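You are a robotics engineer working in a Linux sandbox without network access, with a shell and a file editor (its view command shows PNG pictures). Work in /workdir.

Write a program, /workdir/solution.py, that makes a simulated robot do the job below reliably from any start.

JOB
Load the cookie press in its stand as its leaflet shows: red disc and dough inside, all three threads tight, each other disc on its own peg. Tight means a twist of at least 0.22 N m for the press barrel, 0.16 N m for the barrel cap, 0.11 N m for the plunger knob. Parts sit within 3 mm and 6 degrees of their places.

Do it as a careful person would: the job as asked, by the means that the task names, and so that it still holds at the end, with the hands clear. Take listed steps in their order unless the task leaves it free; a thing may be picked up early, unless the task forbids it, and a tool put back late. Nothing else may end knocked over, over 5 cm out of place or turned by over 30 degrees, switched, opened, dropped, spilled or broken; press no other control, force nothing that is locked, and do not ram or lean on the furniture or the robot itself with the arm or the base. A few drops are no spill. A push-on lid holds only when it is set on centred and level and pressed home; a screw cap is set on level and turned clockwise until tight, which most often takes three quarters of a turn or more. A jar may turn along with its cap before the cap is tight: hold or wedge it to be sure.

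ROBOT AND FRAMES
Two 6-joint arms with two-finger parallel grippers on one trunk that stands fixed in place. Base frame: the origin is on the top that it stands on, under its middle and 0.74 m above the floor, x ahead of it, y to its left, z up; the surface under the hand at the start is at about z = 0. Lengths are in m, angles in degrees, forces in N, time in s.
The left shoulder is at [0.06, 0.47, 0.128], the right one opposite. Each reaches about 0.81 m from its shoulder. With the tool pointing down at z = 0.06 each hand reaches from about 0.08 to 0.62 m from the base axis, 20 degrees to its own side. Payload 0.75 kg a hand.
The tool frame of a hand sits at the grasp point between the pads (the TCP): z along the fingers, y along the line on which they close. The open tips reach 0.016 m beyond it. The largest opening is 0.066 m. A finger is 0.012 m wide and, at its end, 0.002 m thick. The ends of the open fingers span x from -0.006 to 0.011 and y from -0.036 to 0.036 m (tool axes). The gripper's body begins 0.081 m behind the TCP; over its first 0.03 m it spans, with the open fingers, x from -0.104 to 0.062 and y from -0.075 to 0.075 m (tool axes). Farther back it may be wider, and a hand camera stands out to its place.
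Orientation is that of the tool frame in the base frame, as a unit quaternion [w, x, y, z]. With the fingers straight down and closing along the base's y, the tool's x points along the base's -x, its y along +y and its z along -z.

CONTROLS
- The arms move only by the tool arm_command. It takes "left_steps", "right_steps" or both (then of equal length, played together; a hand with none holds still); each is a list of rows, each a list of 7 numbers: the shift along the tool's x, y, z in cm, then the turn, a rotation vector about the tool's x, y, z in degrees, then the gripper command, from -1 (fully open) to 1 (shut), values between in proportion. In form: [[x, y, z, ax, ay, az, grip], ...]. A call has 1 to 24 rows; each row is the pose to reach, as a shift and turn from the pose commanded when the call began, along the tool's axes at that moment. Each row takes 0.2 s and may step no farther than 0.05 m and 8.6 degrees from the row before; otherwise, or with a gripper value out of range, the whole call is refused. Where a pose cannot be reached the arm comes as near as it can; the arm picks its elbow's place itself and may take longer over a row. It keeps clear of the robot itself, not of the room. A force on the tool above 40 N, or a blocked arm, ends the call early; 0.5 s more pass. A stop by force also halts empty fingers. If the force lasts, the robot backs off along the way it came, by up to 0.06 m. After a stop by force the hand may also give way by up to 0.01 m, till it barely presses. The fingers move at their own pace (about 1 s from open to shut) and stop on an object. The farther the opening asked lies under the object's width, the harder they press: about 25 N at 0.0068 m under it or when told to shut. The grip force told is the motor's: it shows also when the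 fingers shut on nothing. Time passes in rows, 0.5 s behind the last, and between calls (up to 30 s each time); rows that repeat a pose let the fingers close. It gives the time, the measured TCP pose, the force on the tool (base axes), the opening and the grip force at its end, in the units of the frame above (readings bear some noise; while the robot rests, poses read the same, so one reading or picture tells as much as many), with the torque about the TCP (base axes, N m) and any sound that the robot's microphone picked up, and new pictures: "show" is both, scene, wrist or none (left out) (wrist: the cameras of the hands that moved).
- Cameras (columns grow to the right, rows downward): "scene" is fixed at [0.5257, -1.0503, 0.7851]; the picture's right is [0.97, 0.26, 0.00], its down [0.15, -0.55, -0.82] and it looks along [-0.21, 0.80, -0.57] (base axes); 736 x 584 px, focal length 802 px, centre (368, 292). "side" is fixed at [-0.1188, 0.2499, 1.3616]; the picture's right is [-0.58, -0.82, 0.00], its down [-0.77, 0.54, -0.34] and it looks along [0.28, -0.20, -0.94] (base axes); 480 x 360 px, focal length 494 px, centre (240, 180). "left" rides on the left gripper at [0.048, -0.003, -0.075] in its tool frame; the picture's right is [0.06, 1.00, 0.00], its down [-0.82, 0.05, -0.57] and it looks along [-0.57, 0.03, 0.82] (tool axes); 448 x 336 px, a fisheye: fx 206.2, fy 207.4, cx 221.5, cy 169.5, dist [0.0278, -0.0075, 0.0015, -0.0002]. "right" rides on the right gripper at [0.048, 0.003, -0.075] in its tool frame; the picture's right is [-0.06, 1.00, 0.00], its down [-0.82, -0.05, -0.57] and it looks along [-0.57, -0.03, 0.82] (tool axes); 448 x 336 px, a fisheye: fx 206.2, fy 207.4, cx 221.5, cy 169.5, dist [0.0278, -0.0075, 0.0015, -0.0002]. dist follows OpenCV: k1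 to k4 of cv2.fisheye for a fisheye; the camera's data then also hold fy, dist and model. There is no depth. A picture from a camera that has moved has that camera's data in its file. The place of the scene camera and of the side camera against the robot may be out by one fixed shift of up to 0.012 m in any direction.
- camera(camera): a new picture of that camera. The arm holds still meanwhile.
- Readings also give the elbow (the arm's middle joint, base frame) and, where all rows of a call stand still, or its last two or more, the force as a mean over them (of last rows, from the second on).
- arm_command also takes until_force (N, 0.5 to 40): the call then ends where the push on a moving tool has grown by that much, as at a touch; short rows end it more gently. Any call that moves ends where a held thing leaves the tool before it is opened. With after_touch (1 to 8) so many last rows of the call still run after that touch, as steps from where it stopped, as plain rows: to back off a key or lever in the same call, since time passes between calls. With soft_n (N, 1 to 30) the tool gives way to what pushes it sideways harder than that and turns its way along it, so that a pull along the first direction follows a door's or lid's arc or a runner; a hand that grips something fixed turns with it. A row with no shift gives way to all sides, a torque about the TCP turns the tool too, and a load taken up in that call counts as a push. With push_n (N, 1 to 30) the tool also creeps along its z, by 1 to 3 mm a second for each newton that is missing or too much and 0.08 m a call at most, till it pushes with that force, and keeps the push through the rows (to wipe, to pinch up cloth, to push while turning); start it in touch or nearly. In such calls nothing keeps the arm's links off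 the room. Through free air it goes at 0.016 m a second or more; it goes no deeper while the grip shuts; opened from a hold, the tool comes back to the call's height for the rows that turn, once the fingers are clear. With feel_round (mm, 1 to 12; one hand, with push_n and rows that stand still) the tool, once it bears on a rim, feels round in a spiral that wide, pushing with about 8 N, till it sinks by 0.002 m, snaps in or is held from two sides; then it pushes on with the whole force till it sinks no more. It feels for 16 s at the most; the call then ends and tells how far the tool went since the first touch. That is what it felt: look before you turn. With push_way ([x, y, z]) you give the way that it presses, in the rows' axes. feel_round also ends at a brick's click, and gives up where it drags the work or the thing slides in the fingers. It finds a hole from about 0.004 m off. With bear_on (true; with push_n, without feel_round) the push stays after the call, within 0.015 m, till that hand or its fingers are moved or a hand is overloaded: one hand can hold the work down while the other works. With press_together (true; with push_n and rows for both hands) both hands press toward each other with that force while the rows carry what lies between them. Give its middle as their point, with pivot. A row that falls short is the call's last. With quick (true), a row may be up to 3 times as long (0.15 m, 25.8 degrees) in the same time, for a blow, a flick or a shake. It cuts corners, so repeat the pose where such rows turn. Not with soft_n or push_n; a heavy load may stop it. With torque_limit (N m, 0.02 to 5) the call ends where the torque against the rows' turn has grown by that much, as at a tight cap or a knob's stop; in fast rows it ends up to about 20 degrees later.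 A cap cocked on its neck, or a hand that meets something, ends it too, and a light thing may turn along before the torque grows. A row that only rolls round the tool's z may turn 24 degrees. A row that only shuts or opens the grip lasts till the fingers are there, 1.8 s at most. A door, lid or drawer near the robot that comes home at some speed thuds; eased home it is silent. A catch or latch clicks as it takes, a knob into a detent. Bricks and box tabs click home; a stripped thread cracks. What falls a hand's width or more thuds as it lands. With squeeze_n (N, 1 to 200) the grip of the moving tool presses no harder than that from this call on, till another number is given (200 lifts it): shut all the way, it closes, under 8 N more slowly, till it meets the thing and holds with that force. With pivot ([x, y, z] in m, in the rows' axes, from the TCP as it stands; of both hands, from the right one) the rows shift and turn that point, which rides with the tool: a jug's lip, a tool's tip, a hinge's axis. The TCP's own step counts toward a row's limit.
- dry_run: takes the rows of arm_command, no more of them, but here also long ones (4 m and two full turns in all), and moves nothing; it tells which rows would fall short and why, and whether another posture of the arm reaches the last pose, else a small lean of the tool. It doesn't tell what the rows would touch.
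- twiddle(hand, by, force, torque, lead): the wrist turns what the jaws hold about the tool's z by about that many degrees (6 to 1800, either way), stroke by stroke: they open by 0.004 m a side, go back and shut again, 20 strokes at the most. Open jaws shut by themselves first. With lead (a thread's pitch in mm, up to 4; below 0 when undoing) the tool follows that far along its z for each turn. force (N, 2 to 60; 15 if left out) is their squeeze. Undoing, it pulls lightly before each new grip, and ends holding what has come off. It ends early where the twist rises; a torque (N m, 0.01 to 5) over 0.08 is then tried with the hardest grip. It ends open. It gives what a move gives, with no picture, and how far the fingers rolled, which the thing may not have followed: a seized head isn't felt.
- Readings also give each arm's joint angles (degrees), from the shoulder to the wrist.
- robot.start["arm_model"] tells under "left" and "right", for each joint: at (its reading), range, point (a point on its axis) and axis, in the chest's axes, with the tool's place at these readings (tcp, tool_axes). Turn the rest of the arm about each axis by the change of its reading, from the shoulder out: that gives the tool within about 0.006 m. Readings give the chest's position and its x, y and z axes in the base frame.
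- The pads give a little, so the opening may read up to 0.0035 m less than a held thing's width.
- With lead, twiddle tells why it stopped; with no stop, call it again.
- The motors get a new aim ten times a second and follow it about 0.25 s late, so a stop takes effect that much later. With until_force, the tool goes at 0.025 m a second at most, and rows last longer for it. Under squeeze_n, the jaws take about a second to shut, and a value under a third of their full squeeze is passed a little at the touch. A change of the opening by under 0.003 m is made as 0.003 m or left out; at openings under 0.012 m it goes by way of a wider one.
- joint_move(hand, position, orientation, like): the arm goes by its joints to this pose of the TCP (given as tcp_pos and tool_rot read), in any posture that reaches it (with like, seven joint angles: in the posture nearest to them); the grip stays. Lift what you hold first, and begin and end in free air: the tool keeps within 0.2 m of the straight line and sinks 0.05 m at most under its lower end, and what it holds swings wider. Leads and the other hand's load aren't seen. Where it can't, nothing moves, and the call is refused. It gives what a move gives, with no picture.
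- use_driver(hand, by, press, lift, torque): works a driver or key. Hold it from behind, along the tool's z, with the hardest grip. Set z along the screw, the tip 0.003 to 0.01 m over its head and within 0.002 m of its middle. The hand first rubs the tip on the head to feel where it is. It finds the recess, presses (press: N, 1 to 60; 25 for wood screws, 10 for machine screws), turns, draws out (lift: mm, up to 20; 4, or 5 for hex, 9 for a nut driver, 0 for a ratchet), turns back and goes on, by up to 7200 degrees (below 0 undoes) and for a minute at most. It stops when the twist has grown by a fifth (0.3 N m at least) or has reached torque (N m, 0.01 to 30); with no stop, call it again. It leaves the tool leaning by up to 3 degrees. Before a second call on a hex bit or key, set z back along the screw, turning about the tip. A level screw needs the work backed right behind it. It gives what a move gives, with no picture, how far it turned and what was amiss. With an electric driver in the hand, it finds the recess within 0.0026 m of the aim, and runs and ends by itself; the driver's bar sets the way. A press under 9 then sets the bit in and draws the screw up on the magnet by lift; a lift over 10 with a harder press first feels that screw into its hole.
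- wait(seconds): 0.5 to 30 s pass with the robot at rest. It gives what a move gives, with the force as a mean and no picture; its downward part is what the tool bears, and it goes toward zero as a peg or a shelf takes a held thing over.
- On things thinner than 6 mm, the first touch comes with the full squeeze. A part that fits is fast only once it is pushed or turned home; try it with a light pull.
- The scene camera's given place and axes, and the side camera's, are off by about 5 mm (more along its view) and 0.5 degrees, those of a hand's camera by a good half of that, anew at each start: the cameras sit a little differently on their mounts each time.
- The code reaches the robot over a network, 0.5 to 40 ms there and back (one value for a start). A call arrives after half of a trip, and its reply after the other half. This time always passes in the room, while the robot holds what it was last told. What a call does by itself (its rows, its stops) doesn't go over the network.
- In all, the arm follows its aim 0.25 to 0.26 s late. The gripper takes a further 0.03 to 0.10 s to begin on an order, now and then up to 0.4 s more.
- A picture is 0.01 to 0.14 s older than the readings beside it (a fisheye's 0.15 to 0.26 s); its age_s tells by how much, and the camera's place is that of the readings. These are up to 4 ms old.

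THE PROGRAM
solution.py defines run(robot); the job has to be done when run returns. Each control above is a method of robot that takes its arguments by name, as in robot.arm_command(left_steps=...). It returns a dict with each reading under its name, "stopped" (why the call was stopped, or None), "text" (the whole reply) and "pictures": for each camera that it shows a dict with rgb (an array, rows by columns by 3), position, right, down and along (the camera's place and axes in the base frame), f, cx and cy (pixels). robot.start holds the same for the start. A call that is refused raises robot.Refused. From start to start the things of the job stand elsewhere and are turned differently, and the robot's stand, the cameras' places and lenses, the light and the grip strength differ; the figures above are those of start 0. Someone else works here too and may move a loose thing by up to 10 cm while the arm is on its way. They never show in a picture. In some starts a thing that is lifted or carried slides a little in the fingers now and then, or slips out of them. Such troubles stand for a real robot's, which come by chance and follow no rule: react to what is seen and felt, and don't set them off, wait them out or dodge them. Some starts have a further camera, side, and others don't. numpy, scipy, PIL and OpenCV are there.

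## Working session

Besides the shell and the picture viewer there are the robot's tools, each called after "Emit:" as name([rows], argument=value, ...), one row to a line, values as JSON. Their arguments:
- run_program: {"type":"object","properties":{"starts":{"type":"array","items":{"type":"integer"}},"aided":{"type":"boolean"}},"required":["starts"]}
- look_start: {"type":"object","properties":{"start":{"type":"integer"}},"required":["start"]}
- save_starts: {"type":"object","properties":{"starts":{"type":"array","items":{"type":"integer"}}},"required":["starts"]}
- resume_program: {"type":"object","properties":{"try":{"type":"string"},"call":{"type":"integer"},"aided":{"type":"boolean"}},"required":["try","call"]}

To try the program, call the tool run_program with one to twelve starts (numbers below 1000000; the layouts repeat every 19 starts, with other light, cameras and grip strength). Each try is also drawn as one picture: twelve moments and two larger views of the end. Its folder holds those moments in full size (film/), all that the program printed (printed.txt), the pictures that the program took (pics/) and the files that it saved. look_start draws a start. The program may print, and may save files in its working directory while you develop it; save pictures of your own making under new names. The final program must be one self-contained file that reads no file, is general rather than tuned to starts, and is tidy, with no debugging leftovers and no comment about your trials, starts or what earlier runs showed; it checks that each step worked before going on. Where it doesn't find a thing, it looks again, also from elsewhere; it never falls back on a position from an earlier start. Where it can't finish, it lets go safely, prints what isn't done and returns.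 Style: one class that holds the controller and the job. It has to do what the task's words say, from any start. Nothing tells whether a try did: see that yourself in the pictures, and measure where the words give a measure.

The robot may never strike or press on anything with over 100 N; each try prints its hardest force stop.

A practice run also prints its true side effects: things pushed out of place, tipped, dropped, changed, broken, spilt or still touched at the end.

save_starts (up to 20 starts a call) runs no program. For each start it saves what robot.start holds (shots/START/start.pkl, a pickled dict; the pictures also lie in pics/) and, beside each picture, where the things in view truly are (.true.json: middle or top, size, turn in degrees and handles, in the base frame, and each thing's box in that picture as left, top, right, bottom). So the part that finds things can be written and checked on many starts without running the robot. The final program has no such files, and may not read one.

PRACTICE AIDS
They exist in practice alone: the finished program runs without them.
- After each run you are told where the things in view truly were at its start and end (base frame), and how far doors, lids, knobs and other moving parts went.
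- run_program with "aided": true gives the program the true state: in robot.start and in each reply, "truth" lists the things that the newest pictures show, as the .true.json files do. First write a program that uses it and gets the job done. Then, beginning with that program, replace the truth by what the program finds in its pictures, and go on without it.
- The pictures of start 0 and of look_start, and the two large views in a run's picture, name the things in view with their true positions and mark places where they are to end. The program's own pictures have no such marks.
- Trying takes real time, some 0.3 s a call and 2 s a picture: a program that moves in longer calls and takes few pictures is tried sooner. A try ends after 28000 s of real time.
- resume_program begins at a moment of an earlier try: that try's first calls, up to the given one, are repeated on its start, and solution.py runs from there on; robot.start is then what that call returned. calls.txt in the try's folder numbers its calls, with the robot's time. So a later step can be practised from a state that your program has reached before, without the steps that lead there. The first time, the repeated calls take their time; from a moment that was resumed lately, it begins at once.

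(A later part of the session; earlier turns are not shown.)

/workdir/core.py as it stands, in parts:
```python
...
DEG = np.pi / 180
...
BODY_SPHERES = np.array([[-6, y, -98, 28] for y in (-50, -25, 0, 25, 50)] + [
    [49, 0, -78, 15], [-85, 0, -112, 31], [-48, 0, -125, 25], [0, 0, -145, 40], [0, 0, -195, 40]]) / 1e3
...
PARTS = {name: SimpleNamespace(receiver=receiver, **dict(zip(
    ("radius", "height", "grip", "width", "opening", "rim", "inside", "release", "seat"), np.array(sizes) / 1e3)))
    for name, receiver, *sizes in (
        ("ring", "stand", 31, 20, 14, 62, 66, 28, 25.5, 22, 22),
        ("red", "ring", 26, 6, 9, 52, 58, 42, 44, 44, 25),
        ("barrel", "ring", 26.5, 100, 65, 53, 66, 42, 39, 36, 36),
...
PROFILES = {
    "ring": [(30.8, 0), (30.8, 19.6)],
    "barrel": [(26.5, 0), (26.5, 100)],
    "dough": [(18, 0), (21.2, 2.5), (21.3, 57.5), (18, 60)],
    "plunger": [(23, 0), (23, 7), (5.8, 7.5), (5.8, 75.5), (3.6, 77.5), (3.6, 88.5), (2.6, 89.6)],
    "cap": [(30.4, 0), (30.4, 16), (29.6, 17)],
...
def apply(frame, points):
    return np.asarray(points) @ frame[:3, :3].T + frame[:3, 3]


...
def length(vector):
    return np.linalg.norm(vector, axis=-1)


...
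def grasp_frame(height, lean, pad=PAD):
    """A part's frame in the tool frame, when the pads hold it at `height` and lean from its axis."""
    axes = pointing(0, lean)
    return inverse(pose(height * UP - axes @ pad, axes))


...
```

View /workdir/v/a.png

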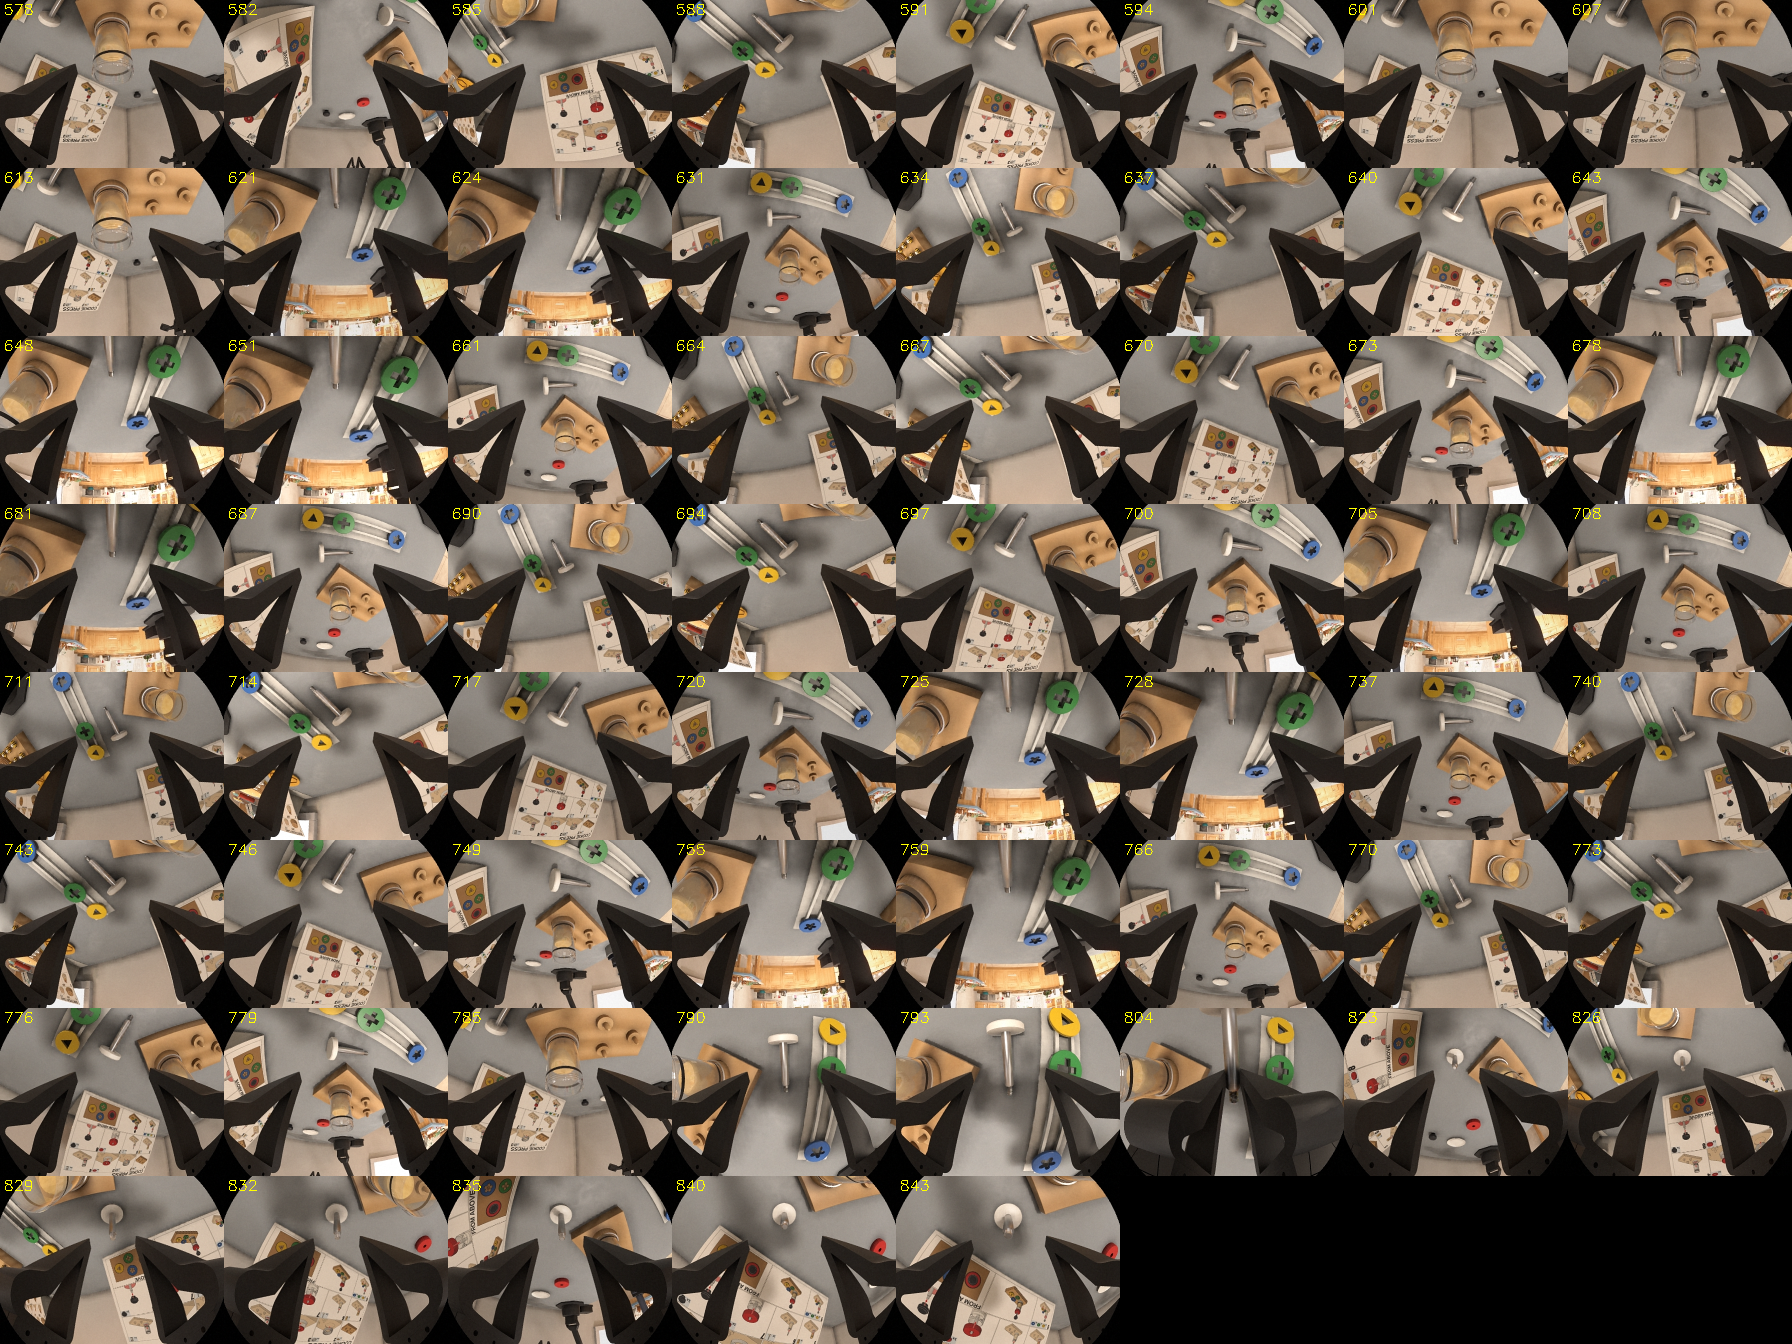

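```bash
cd /workdir && grep -n "def grasp_frame" -A10 src/*.py; grep -n "def spheres" -A22 src/c_motion.py; grep -n "def hull_points" -A8 src/*.py; grep -n "def resting" -A8 src/*.py; ls runs/109_start183/film; cat runs/109_start183/pics/624_right.json;echo; cat runs/109_start183/pics/793_right.json; echo; cat > t113.py <<'E'
from core import *
np.set_printoptions(suppress=True,linewidth=200,precision=1)
for name in ('ring','barrel','dough','plunger','cap','knob'):
    pr=np.array(PROFILES[name])/1e3
    pr=np.vstack([np.linspace(a,b,12) for a,b in zip(pr,pr[1:])])
    pts=np.array([(r*np.cos(a),r*np.sin(a),z) for r,z in pr for a in np.arange(0,6.28,.1)])
    row=[]
    for lean in (45,-45,58,30,75,135,-135,122,-122,148):
        g=grasp_frame(PARTS[name].grip,lean*DEG); p=apply(g,pts)
        d=length(p[:,None]-BODY_SPHERES[:,:3]).min(0)-BODY_SPHERES[:,3]
        row.append(f'{lean}:{d.min()*1e3:.0f}({d.argmin()})')
    print(name,*row)
E
python3 t113.py
```

```text
src/a_head.py:204:def grasp_frame(height, lean, pad=PAD):
src/a_head.py-205-    """A part's frame in the tool frame, when the pads hold it at `height` and lean from its axis."""
src/a_head.py-206-    axes = pointing(0, lean)
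src/a_head.py-207-    return inverse(pose(height * UP - axes @ pad, axes))
src/a_head.py-208-
src/a_head.py-209-
src/a_head.py-210-def on_table(x, y, yaw=0.0, z=0.0):
src/a_head.py-211-    return pose((x, y, z), turn_z(yaw))
src/a_head.py-212-
src/a_head.py-213-
src/a_head.py-214-def about(point, vector):
255:    def spheres(self, arm, q, gap=None):
256-        """Spheres that cover the arm, the hand and what it holds."""
257-        elbow, wrist, tool = self.chain(arm, q)
258-        finger = FINGER_SPHERES + (0, (arm.gap if gap is None else gap) / 2, 0, 0)
259-        local = [BODY_SPHERES, np.stack([finger, finger * (1, -1, 1, 1)], axis=1).reshape(-1, 4)]
260-        if arm.held:
261-            part = PARTS[arm.held]
262-            heights = np.linspace(0.008, part.height - 0.008, 1 + int(part.height / 0.025))
263-            rim = circle(part.radius - 0.008, 0, None, count=8).points
264-            points = apply(arm.grasp, (rim + heights[:, None, None] * UP).reshape(-1, 3))
265-            local.append(np.c_[points, np.full(len(points), 0.009)])
266-        local = np.vstack(local)
267-        corner = arm.shoulder + arm.upper * (turn_z(q[0]) @ turn_y(q[1]))[:, 2]
268-        return np.vstack([np.r_[corner, 0.02], np.c_[np.linspace(elbow, wrist, 8)[:-1], np.full(7, 0.04)],
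269-                          np.c_[apply(tool, local[:, :3]), local[:, 3]]])
270-
271-    def clearance(self, arm, path, ignore=(), gap=None, landing=False):
272-        """For each posture of a path, the least distance of the arm from the room and the robot.
273-
274-        When `landing`, the fingertips and what they hold may come down to the table or the stand.
275-        Till the leaflet has been seen, the whole back of the table counts as taken up by it.
276-        """
277-        own = np.array([self.spheres(arm, q, gap) for q in path])
src/b_vision.py:62:def hull_points(name):
src/b_vision.py-63-    """Points that enclose a part."""
src/b_vision.py-64-    return np.vstack([circle(radius, z, None, count=16).points for radius, z in np.array(PROFILES[name]) / 1e3])
src/b_vision.py-65-
src/b_vision.py-66-
src/b_vision.py-67-def tint(view, colour, frame, radius):
src/b_vision.py-68-    """How strongly a level circle has a colour, in the median."""
src/b_vision.py-69-    pixels = project(view, apply(frame, circle(radius, 0, None, count=24).points))[None]
src/b_vision.py-70-    return np.median(sample(channel(view, colour), pixels) / (sample(channel(view, "light"), pixels) + 10))
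src/a_head.py:231:def resting(name, angle=0.0, z=0.0):
src/a_head.py-232-    """A part's pose with its middle over the origin, tipped by `angle` and with its lowest point at the height `z`."""
src/a_head.py-233-    axes = turn_y(angle)
src/a_head.py-234-    return pose((-axes[0, 2] * PARTS[name].height / 2, 0, z - (hull_points(name) @ axes[2]).min()), axes)
src/a_head.py-235-
src/a_head.py-236-
src/a_head.py:237:def resting_poses(name, fallen=False):
src/a_head.py-238-    """The ways in which a loose part may rest over the origin, each with the headings that look different and its odds."""
src/a_head.py-239-    angles = [90 if name == "barrel" else 0, *TIPPED.get(name, ()) * fallen]
src/a_head.py-240-    trays = [SAUCER_FLOOR] if name == "dough" else [DRAINER_TOP] if name in DISCS else []
src/a_head.py-241-    yaws = np.arange(0, 180 if name in ("barrel", "dough") else 360, 7.5 if PARTS[name].height > 0.05 else 15) * DEG
src/a_head.py-242-    return [(resting(name, angle * DEG, z), yaws if angle % 180 else (0,), -0.05 * rank)
src/a_head.py-243-            for (rank, z), angle in product(enumerate(trays + [0] + [STAND_TOP] * fallen), angles)]
src/a_head.py-244-
src/a_head.py-245-
00_0s.png
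01_45s.png
02_94s.png
03_179s.png
04_277s.png
05_426s.png
06_648s.png
07_797s.png
08_986s.png
09_1213s.png
10_1497s.png
11_1818s.png
{"position": [0.3918, -0.2047, 0.1259], "right": [0.1262, -0.9918, -0.0203], "down": [-0.5647, -0.0887, 0.8205], "along": [-0.8156, -0.0921, -0.5712], "f": 206.2, "cx": 221.5, "cy": 169.5, "fy": 207.4, "dist": [0.0278, -0.0075, 0.0015, -0.0002], "model": "fisheye", "age_s": 0.192}
{"position": [0.3255, -0.2207, 0.1508], "right": [0.0479, -0.9988, -0.0128], "down": [-0.9881, -0.0493, 0.1454], "along": [-0.1458, 0.0056, -0.9893], "f": 206.2, "cx": 221.5, "cy": 169.5, "fy": 207.4, "dist": [0.0278, -0.0075, 0.0015, -0.0002], "model": "fisheye", "age_s": 0.198}
ring 45:53(5) -45:55(2) 58:53(5) 30:56(5) 75:50(2) 135:48(2) -135:50(5) 122:47(2) -122:48(2) 148:52(2)
barrel 45:37(2) -45:38(2) 58:39(2) 30:38(2) 75:47(2) 135:14(5) -135:19(2) 122:16(5) -122:32(2) 148:17(2)
dough 45:62(5) -45:61(2) 58:61(2) 30:63(5) 75:59(2) 135:29(5) -135:31(2) 122:31(5) -122:39(2) 148:30(2)
plunger 45:63(2) -45:63(5) 58:66(2) 30:60(2) 75:69(5) 135:12(5) -135:21(2) 122:17(5) -122:35(2) 148:18(2)
cap 45:53(5) -45:54(2) 58:53(2) 30:55(5) 75:50(2) 135:52(2) -135:52(5) 122:49(2) -122:52(2) 148:57(2)
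knob 45:64(2) -45:63(2) 58:63(2) 30:66(5) 75:61(2) 135:60(2) -135:58(2) 122:61(5) -122:60(2) 148:58(2)
```

```bash
cd /workdir && cat > solution.py <<'E'
def run(robot):
    print(robot.start["text"][:1500])
    for c in ("scene", "right", "left", "side"):
        try:
            r = robot.camera(camera=c)
            if c == "right":
                for t in r.get("truth", []):
                    print(t)
        except Exception as e:
            print(c, e)
E
```

```text
(no output)
```

Emit:
resume_program(try="109_start183", call=603, aided=true)

```text
start 183: the program ran to its end; ended at 799 s after 4 calls; force stops 2, the hardest at 41 N; side effects: press barrel is still touched; picture: runs/110_start183/film.png
truly, at the start (base frame, m): press stand middle [0.254, -0.075, 0.028], turned 151.0 degrees; nose ring middle [0.207, 0.136, 0.01], turned 82.0 degrees; blue disc middle [0.193, -0.282, 0.016], turned -92.0 degrees; red disc middle [0.267, -0.284, 0.016], turned -92.0 degrees; green disc middle [0.341, -0.286, 0.016], turned -92.0 degrees; yellow disc middle [0.414, -0.289, 0.016], turned -92.0 degrees; chilled dough log middle [0.331, 0.341, 0.034], turned -61.0 degrees; press plunger middle [0.469, -0.084, 0.045], turned 41.0 degrees; press barrel middle [0.433, 0.136, 0.026], turned -3.0 degrees; barrel cap middle [0.295, 0.17, 0.009], turned 104.0 degrees; plunger knob middle [0.459, 0.299, 0.016], turned 31.0 degrees; ribbed drainer middle [0.304, -0.285, 0.007], turned -92.0 degrees; white saucer middle [0.331, 0.341, 0.007], turned -61.0 degrees; press leaflet middle [0.634, 0.02, 0.133], turned -90.0 degrees
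truly, at the end (base frame, m): press stand middle [0.256, -0.077, 0.028], turned 151.0 degrees; nose ring middle [0.316, -0.11, 0.032], turned 66.0 degrees; blue disc middle [0.193, -0.282, 0.016], turned -92.0 degrees; red disc middle [0.316, -0.111, 0.028], turned -90.0 degrees; green disc middle [0.341, -0.286, 0.016], turned -92.0 degrees; yellow disc middle [0.414, -0.289, 0.016], turned -92.0 degrees; chilled dough log middle [0.316, -0.108, 0.061], turned 105.0 degrees; press plunger middle [0.347, -0.203, 0.014], turned -126.0 degrees; press barrel middle [0.316, -0.11, 0.081], turned -71.0 degrees; barrel cap middle [0.295, 0.17, 0.009], turned 104.0 degrees; plunger knob middle [0.459, 0.299, 0.016], turned 31.0 degrees; ribbed drainer middle [0.304, -0.285, 0.007], turned -92.0 degrees; white saucer middle [0.331, 0.341, 0.007], turned -61.0 degrees; cake pillar middle [0.357, -0.53, 0.05], turned -90.0 degrees; sugar bee middle [0.305, -0.53, 0.038], turned 0.0 degrees; sugar bee middle [0.253, -0.53, 0.038], turned 0.0 degrees
1.0, 0.0], [-0.0001, 0.0, 1.0]]
stops so far: 2, the hardest at 41 N
stopped in row 11 (right hand): the force on the tool passed its limit at 40 N (the readings are from after the stop); the commanded pose is now the measured one
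{'name': 'press stand', 'centre': [0.256, -0.077, 0.028], 'size': [0.23, 0.13, 0.055], 'yaw': 151.0, 'tilt': 0, 'foot_top_z': [0.0, 0.055]}
{'name': 'nose ring', 'centre': [0.316, -0.11, 0.032], 'size': [0.062, 0.062, 0.02], 'yaw': 66.0, 'tilt': 0, 'foot_top_z': [0.022, 0.042]}
{'name': 'blue disc', 'centre': [0.193, -0.282, 0.016], 'size': [0.052, 0.052, 0.006], 'yaw': -92.0, 'tilt': 0, 'foot_top_z': [0.013, 0.019]}
{'name': 'red disc', 'centre': [0.316, -0.111, 0.028], 'size': [0.052, 0.052, 0.006], 'yaw': -90.0, 'tilt': 0, 'foot_top_z': [0.025, 0.031]}
{'name': 'green disc', 'centre': [0.341, -0.286, 0.016], 'size': [0.052, 0.052, 0.006], 'yaw': -92.0, 'tilt': 0, 'foot_top_z': [0.013, 0.019]}
{'name': 'yellow disc', 'centre': [0.414, -0.289, 0.016], 'size': [0.052, 0.052, 0.006], 'yaw': -92.0, 'tilt': 0, 'foot_top_z': [0.013, 0.019]}
{'name': 'chilled dough log', 'centre': [0.316, -0.108, 0.061], 'size': [0.043, 0.043, 0.06], 'yaw': 105.0, 'tilt': 0, 'foot_top_z': [0.031, 0.091]}
{'name': 'press plunger', 'centre': [0.347, -0.203, 0.014], 'size': [0.046, 0.046, 0.09], 'yaw': -126.0, 'tilt': 103, 'foot_top_z': [-0.019, 0.047]}
{'name': 'press barrel', 'centre': [0.316, -0.11, 0.081], 'size': [0.053, 0.053, 0.1], 'yaw': -71.0, 'tilt': 0, 'foot_top_z': [0.031, 0.131]}
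{'name': 'barrel cap', 'centre': [0.295, 0.17, 0.009], 'size': [0.062, 0.062, 0.017], 'yaw': 104.0, 'tilt': 0, 'foot_top_z': [0.0, 0.017]}
{'name': 'plunger knob', 'centre': [0.459, 0.299, 0.016], 'size': [0.04, 0.04, 0.031], 'yaw': 31.0, 'tilt': 0, 'foot_top_z': [0.0, 0.031]}
{'name': 'ribbed drainer', 'centre': [0.304, -0.285, 0.007], 'size': [0.068, 0.29, 0.013], 'yaw': -92.0, 'tilt': 0, 'foot_top_z': [0.0, 0.013]}
{'name': 'white saucer', 'centre': [0.331, 0.341, 0.007], 'size': [0.1, 0.1, 0.013], 'yaw': -61.0, 'tilt': 0, 'foot_top_z': [0.0, 0.013]}
{'name': 'cake pillar', 'centre': [0.357, -0.53, 0.05], 'size': [0.022, 0.022, 0.086], 'yaw': -90.0, 'tilt': 0, 'foot_top_z': [0.007, 0.093]}
{'name': 'sugar bee', 'centre': [0.305, -0.53, 0.038], 'size': [0.028, 0.016, 0.047], 'yaw': 0.0, 'tilt': 0, 'foot_top_z': [0.015, 0.062]}
{'name': 'sugar bee', 'centre': [0.253, -0.53, 0.038], 'size': [0.028, 0.016, 0.047], 'yaw': 0.0, 'tilt': 0, 'foot_top_z': [0.015, 0.062]}
```

```bash
cd /workdir && cp solution_109.py solution.py; ls runs | tail -2; ls runs/$(ls runs | tail -1)/pics | tail
```

```text
109_start206
110_start183
656_scene.json
656_scene.png
657_right.json
657_right.png
658_left.json
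658_left.png
659_side.json
659_side.png
```

```bash
cd /workdir && head -22 runs/110_start183/printed.txt | cut -c1-200; python3 - <<'E'
import cv2,numpy as np
p='runs/110_start183/pics/'
a=cv2.resize(cv2.imread(p+'656_scene.png')[200:440,300:580],None,fx=3,fy=3,interpolation=cv2.INTER_CUBIC)
b=cv2.resize(cv2.imread(p+'657_right.png'),(960,720),interpolation=cv2.INTER_CUBIC)
c=cv2.resize(cv2.imread(p+'658_left.png'),(840,630),interpolation=cv2.INTER_CUBIC)
d=cv2.resize(cv2.imread(p+'659_side.png'),(960,630),interpolation=cv2.INTER_CUBIC)
cv2.imwrite('v/a.png',np.vstack([np.hstack([a,b]),np.hstack([c,d])]))
E
```

```text
t: 798.5
left_tcp_pos: [0.2753, 0.4112, 0.2672]
left_tool_rot: [-0.002, 0.123, 0.992, -0.002]
left_wrist_force: [-0.2, 0.4, 0.1]
left_wrist_torque: [0.02, 0.0, 0.01]
left_finger_gap: 0.0656
left_gripper_force: 0.0
left_joint angles: [15.0, -25.1, 0.0, 107.0, 0.3, 98.3, 0.9]
left_elbow: [-0.011, 0.4891, 0.425]
right_tcp_pos: [0.3321, -0.2004, 0.0536]
right_tool_rot: [-0.053, 0.978, 0.137, -0.148]
right_wrist_force: [0.6, 0.6, 4.8]
right_wrist_torque: [0.35, 0.03, -0.01]
right_finger_gap: 0.066
right_gripper_force: 0.1
right_joint angles: [37.7, 20.0, 0.0, 99.2, 14.2, 73.3, -164.0]
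right_elbow: [0.1851, -0.3729, 0.39]
right joints allow a turn about the tool's z of: [330.0, -10.0]
chest position: [-0.0001, -0.0001, 0.1282]
chest axes: [[1.0, 0.0, 0.0001], [0.0, 1.0, 0.0], [-0.0001, 0.0, 1.0]]
stops so far: 2, the hardest at 41 N
stopped in row 11 (right hand): the force on the tool passed its limit at 40 N (the readings are from after the stop); the commanded pose is now the measured one
```

View /workdir/v/a.png

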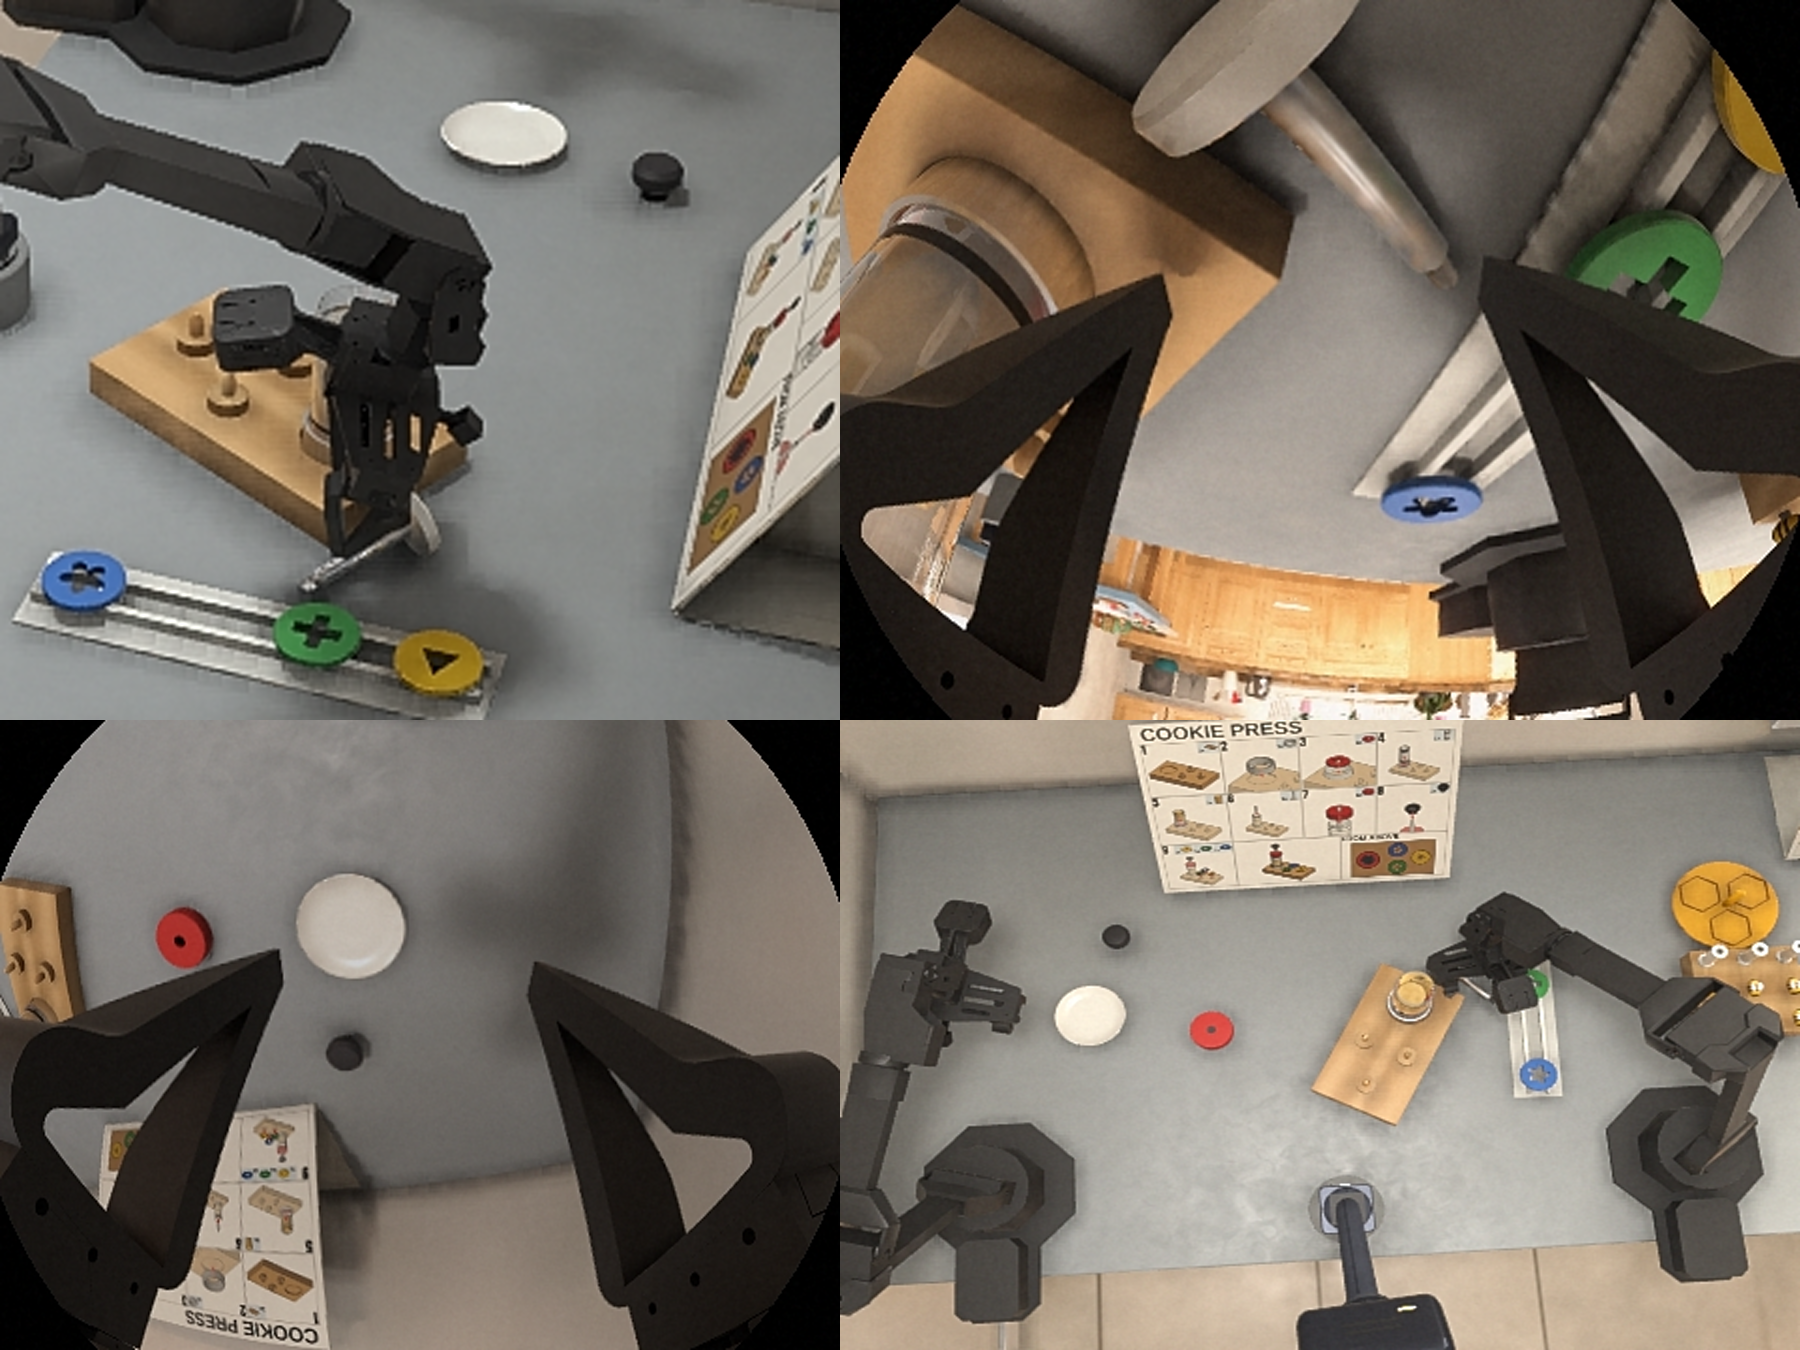

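```bash
cd /workdir && sed -n 95,214p src/c_motion.py; cat t108.py; grep -ln "choose_grasp" t*.py; grep -n "choose_grasp\|\.stance(" src/*.py
```

```text
        return self.arms[arm is self.arms[0]]

    # ------------------------------------------------------------ talking to the robot

    def note(self, reply):
        """Take in a reply's readings; the tool's position sharpens the rounded joint angles."""
        for arm in self.arms:
            q = np.array(reply[arm.name + "_joint angles"])[JOINTS] * DEG * arm.sign
            at = self.forward(arm, q)[:3, 3]
            slopes = np.stack([(self.forward(arm, q + 1e-5 * e)[:3, 3] - at) / 1e-5 for e in np.eye(6)], axis=1)
            arm.read = q + slopes.T @ np.linalg.solve(slopes @ slopes.T + 0.02 * np.eye(3), reply[arm.name + "_tcp_pos"] - at)
            arm.gap = reply[arm.name + "_finger_gap"]
            arm.push, arm.twist = reply[arm.name + "_wrist_force"][2], reply[arm.name + "_wrist_torque"][2]
            if arm.aim is None:
                arm.aim = arm.read - self.lag(arm, arm.read).mean(0)
        for arm in self.arms:
            if arm.held and arm.gap < 0.6 * PARTS[arm.held].width:
                name, arm.held = arm.held, None
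                self.lose(name)
                raise Trouble(f"the {name} part slipped from the fingers")
            if arm.held:
                self.places[arm.held] = self.tool(arm) @ arm.grasp

    def lose(self, name):
        """Note that a part has to be looked for, first on the table under its last place."""
        self.lost.add(name)
        self.places[name] = on_table(*self.places[name][:2, 3])

    def send(self, arm, aims, **options):
        """Play joint aims, in the readings' terms, as rows. Returns why they ended early, or None."""
        fine = [arm.aim]
        for q in aims:
            step = as_nudge(inverse(self.forward(arm, fine[-1])) @ self.forward(arm, q))
            fine.extend(np.linspace(fine[-1], q, 2 + int(max(length(step[:3]) / 0.04, length(step[3:]) / (7.5 * DEG))))[1:])
        for first in range(1, len(fine), 24):
            batch = fine[first:first + 24]
            origin = inverse(self.forward(arm, arm.aim))
            steps = [as_nudge(origin @ self.forward(arm, q)) for q in batch]
            rows = [[*(100 * step[:3]).tolist(), *(step[3:] / DEG).tolist(), arm.grip] for step in steps]
            reply = self.robot.arm_command(**{arm.name + "_steps": rows}, **options)
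            ended = reply["stopped"] or ("out of reach" if "out of reach" in reply["text"] else None)
            arm.aim = None if ended else batch[-1]
            self.note(reply)
            if ended:
                return ended
        return None

    def follow(self, arm, path, free=True, **options):
        """Move through true joint angles, aiming each joint ahead by its friction.

        In free air the friction is learnt from where the joints come to rest.
        """
        aims, aim, at, rising = [], arm.aim, arm.read, np.full(6, -1)
        for q in path:
            q = q - arm.offsets
            moves = np.abs(q - at) > np.array([0.025, 0.025, 0.04, 0.08, 0.06, 0.25]) * DEG
            rising = np.where(moves, q > at, rising)
            aim = np.where(moves, q - self.lag(arm, q)[rising, np.arange(6)], aim)
            at = np.where(moves, q, at)
            aims.append(aim)
        ended = self.send(arm, aims + aims[-1:], **options)
        if free and ended:
            raise Trouble(f"the {arm.name} arm was stopped: {ended}")
        if free:
            joints = np.flatnonzero(rising >= 0)
            arm.learnt_lag[rising[joints], joints] += 0.8 * (arm.read - at)[joints]
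            arm.learnt_lag = np.clip(arm.learnt_lag, -1.5 * DEG, 1.5 * DEG)
        return ended

    def straight(self, arm, q, goal, step=0.02):
        """Joint angles along a straight line of the tool from `q` to a pose; None if out of reach.

        A wrist that is nearly stretched turns its joints fast, and needs finer steps.
        """
        start = self.forward(arm, q)
        way = as_nudge(inverse(start) @ goal)
        fewest = int(np.ceil(max(length(way[:3]) / step, length(way[3:]) / (5 * DEG), 1)))
        for count in (fewest, 4 * fewest):
            path = [q]
            for k in range(1, count + 1):
                path.append(self.solve(arm, start @ nudge(way * k / count), path[-1], bend=0.5 * LEAST_BEND))
                if path[-1] is None or np.abs(path[-1] - path[-2]).max() > 25 * DEG:
                    break
            else:
                return path[1:]
        return None

    def glide(self, arm, goal, step=0.02, free=True):
        path = self.straight(arm, self.joints(arm), goal, step)
        if path is None:
            raise Trouble(f"the {arm.name} arm cannot reach {goal[:3, 3].round(3)}")
        return self.follow(arm, path, free)

    def miss(self, arm, goal, point=(0, 0, 0)):
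        """Where a point that rides with the tool is, against where it would be at the goal."""
        return apply(self.tool(arm), point) - apply(goal, point)

    def settle(self, arm, goal, within=0.0007, point=(0, 0, 0), back=0.012 * UP):
        """Bring a point of the tool to rest at its goal; its height counts less.

        Small corrections make the joints stick and jump, so each new try backs off and comes in again.
        """
        for attempt in range(6):
            path = [self.joints(arm)]
            if attempt or (self.miss(arm, goal) @ back < 0.5 * back @ back):
                path += self.straight(arm, path[0], shifted(goal, back)) or []
                path.append(path[-1])
            approach = self.straight(arm, path[-1], goal, 0.005)
            if approach is None:
                raise Trouble(f"the {arm.name} arm cannot reach {goal[:3, 3].round(3)}")
            self.follow(arm, path[1:] + approach)
            if length(self.miss(arm, goal, point) * (1, 1, 0.3)) < within * (1 + 0.15 * attempt):
                break

    def press(self, arm, depth):
        """Aim lower by `depth`, whatever the tool is touching."""
        q = self.joints(arm)
        lower = self.solve(arm, shifted(self.tool(arm), -depth * UP), q, bend=0)
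        self.send(arm, [arm.aim + (0 if lower is None else lower - q)] * 2)

# rehearsal that reports close passes
from t98 import *
import t58, traceback
def armgap(s,arm,q):
    o=s.other(arm); A,B=s.spheres(arm,q),s.spheres(o,s.joints(o)); return (length(A[:,None,:3]-B[:,:3])-A[:,3:]-B[:,3]).min()
fo,sw=Sim.follow,Sim.swing
def watch(s,arm,path):
    names=[f.name for f in traceback.extract_stack()]
    if 'advance' in names: names=names[names.index('advance')+1:-2]
    P=[s.joints(arm)]
    for q in path: P+=list(np.linspace(P[-1],q,2+int(np.abs(q-P[-1]).max()/(2*DEG)))[1:])
    g=min(armgap(s,arm,q) for q in P); key='>'.join(n for n in names if n not in('trav','__enter__','__exit__'))
    st=s.steps_left()[0][1]
    if g<.02 and 'stroke' not in key: s.close[st,key,'ARM']=min(s.close.get((st,key,'ARM'),1),g)
    if 'travel' in names:
        c=s.clearance(arm,P)
        if c.min()<.009 : s.close[st,key,'any']=min(s.close.get((st,key,'any'),1),c.min())
def follow(s,arm,path,free=True,**o): watch(s,arm,path); return fo(s,arm,path,free,**o)
def swing(s,arm,q,splits=2):
    if q is not None: watch(s,arm,[q])
    return sw(s,arm,q)
Sim.follow,Sim.swing=follow,swing
if __name__=='__main__':
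  for seed in eval(sys.argv[2]):
    for i in eval(sys.argv[1]):
        Sim.close={}; go(i,seed)
        for k,g in Sim.close.items(): print('      CLOSE',*k,round(g*1e3,1),flush=True)
t22.py
src/e_hands2.py:22:        return self.stance(arm, frame, grasp, rise, [*self.touching(name, frame), *ignore], part.opening)
src/e_hands2.py:24:    def choose_grasp(self, name, frame, homeward=True):
src/e_hands2.py:36:            pick = self.stance(arm, frame, grasp, self.headroom(name, frame) + 0.035, ignore)
src/e_hands2.py:102:            plan = self.choose_grasp(name, self.places[name], homeward=not is_tipped(name, self.places[name]))
src/e_hands2.py:104:                plan = self.choose_grasp(name, self.places[name], homeward=False)
src/e_hands2.py:177:                stance = self.stance(arm, frame, arm.grasp, self.headroom(name, rest) + 0.035, [name, "arm"])
src/e_hands2.py:179:                    cost = stance.cost + min(self.choose_grasp(name, frame, not is_tipped(name, frame)).cost, 50)
```

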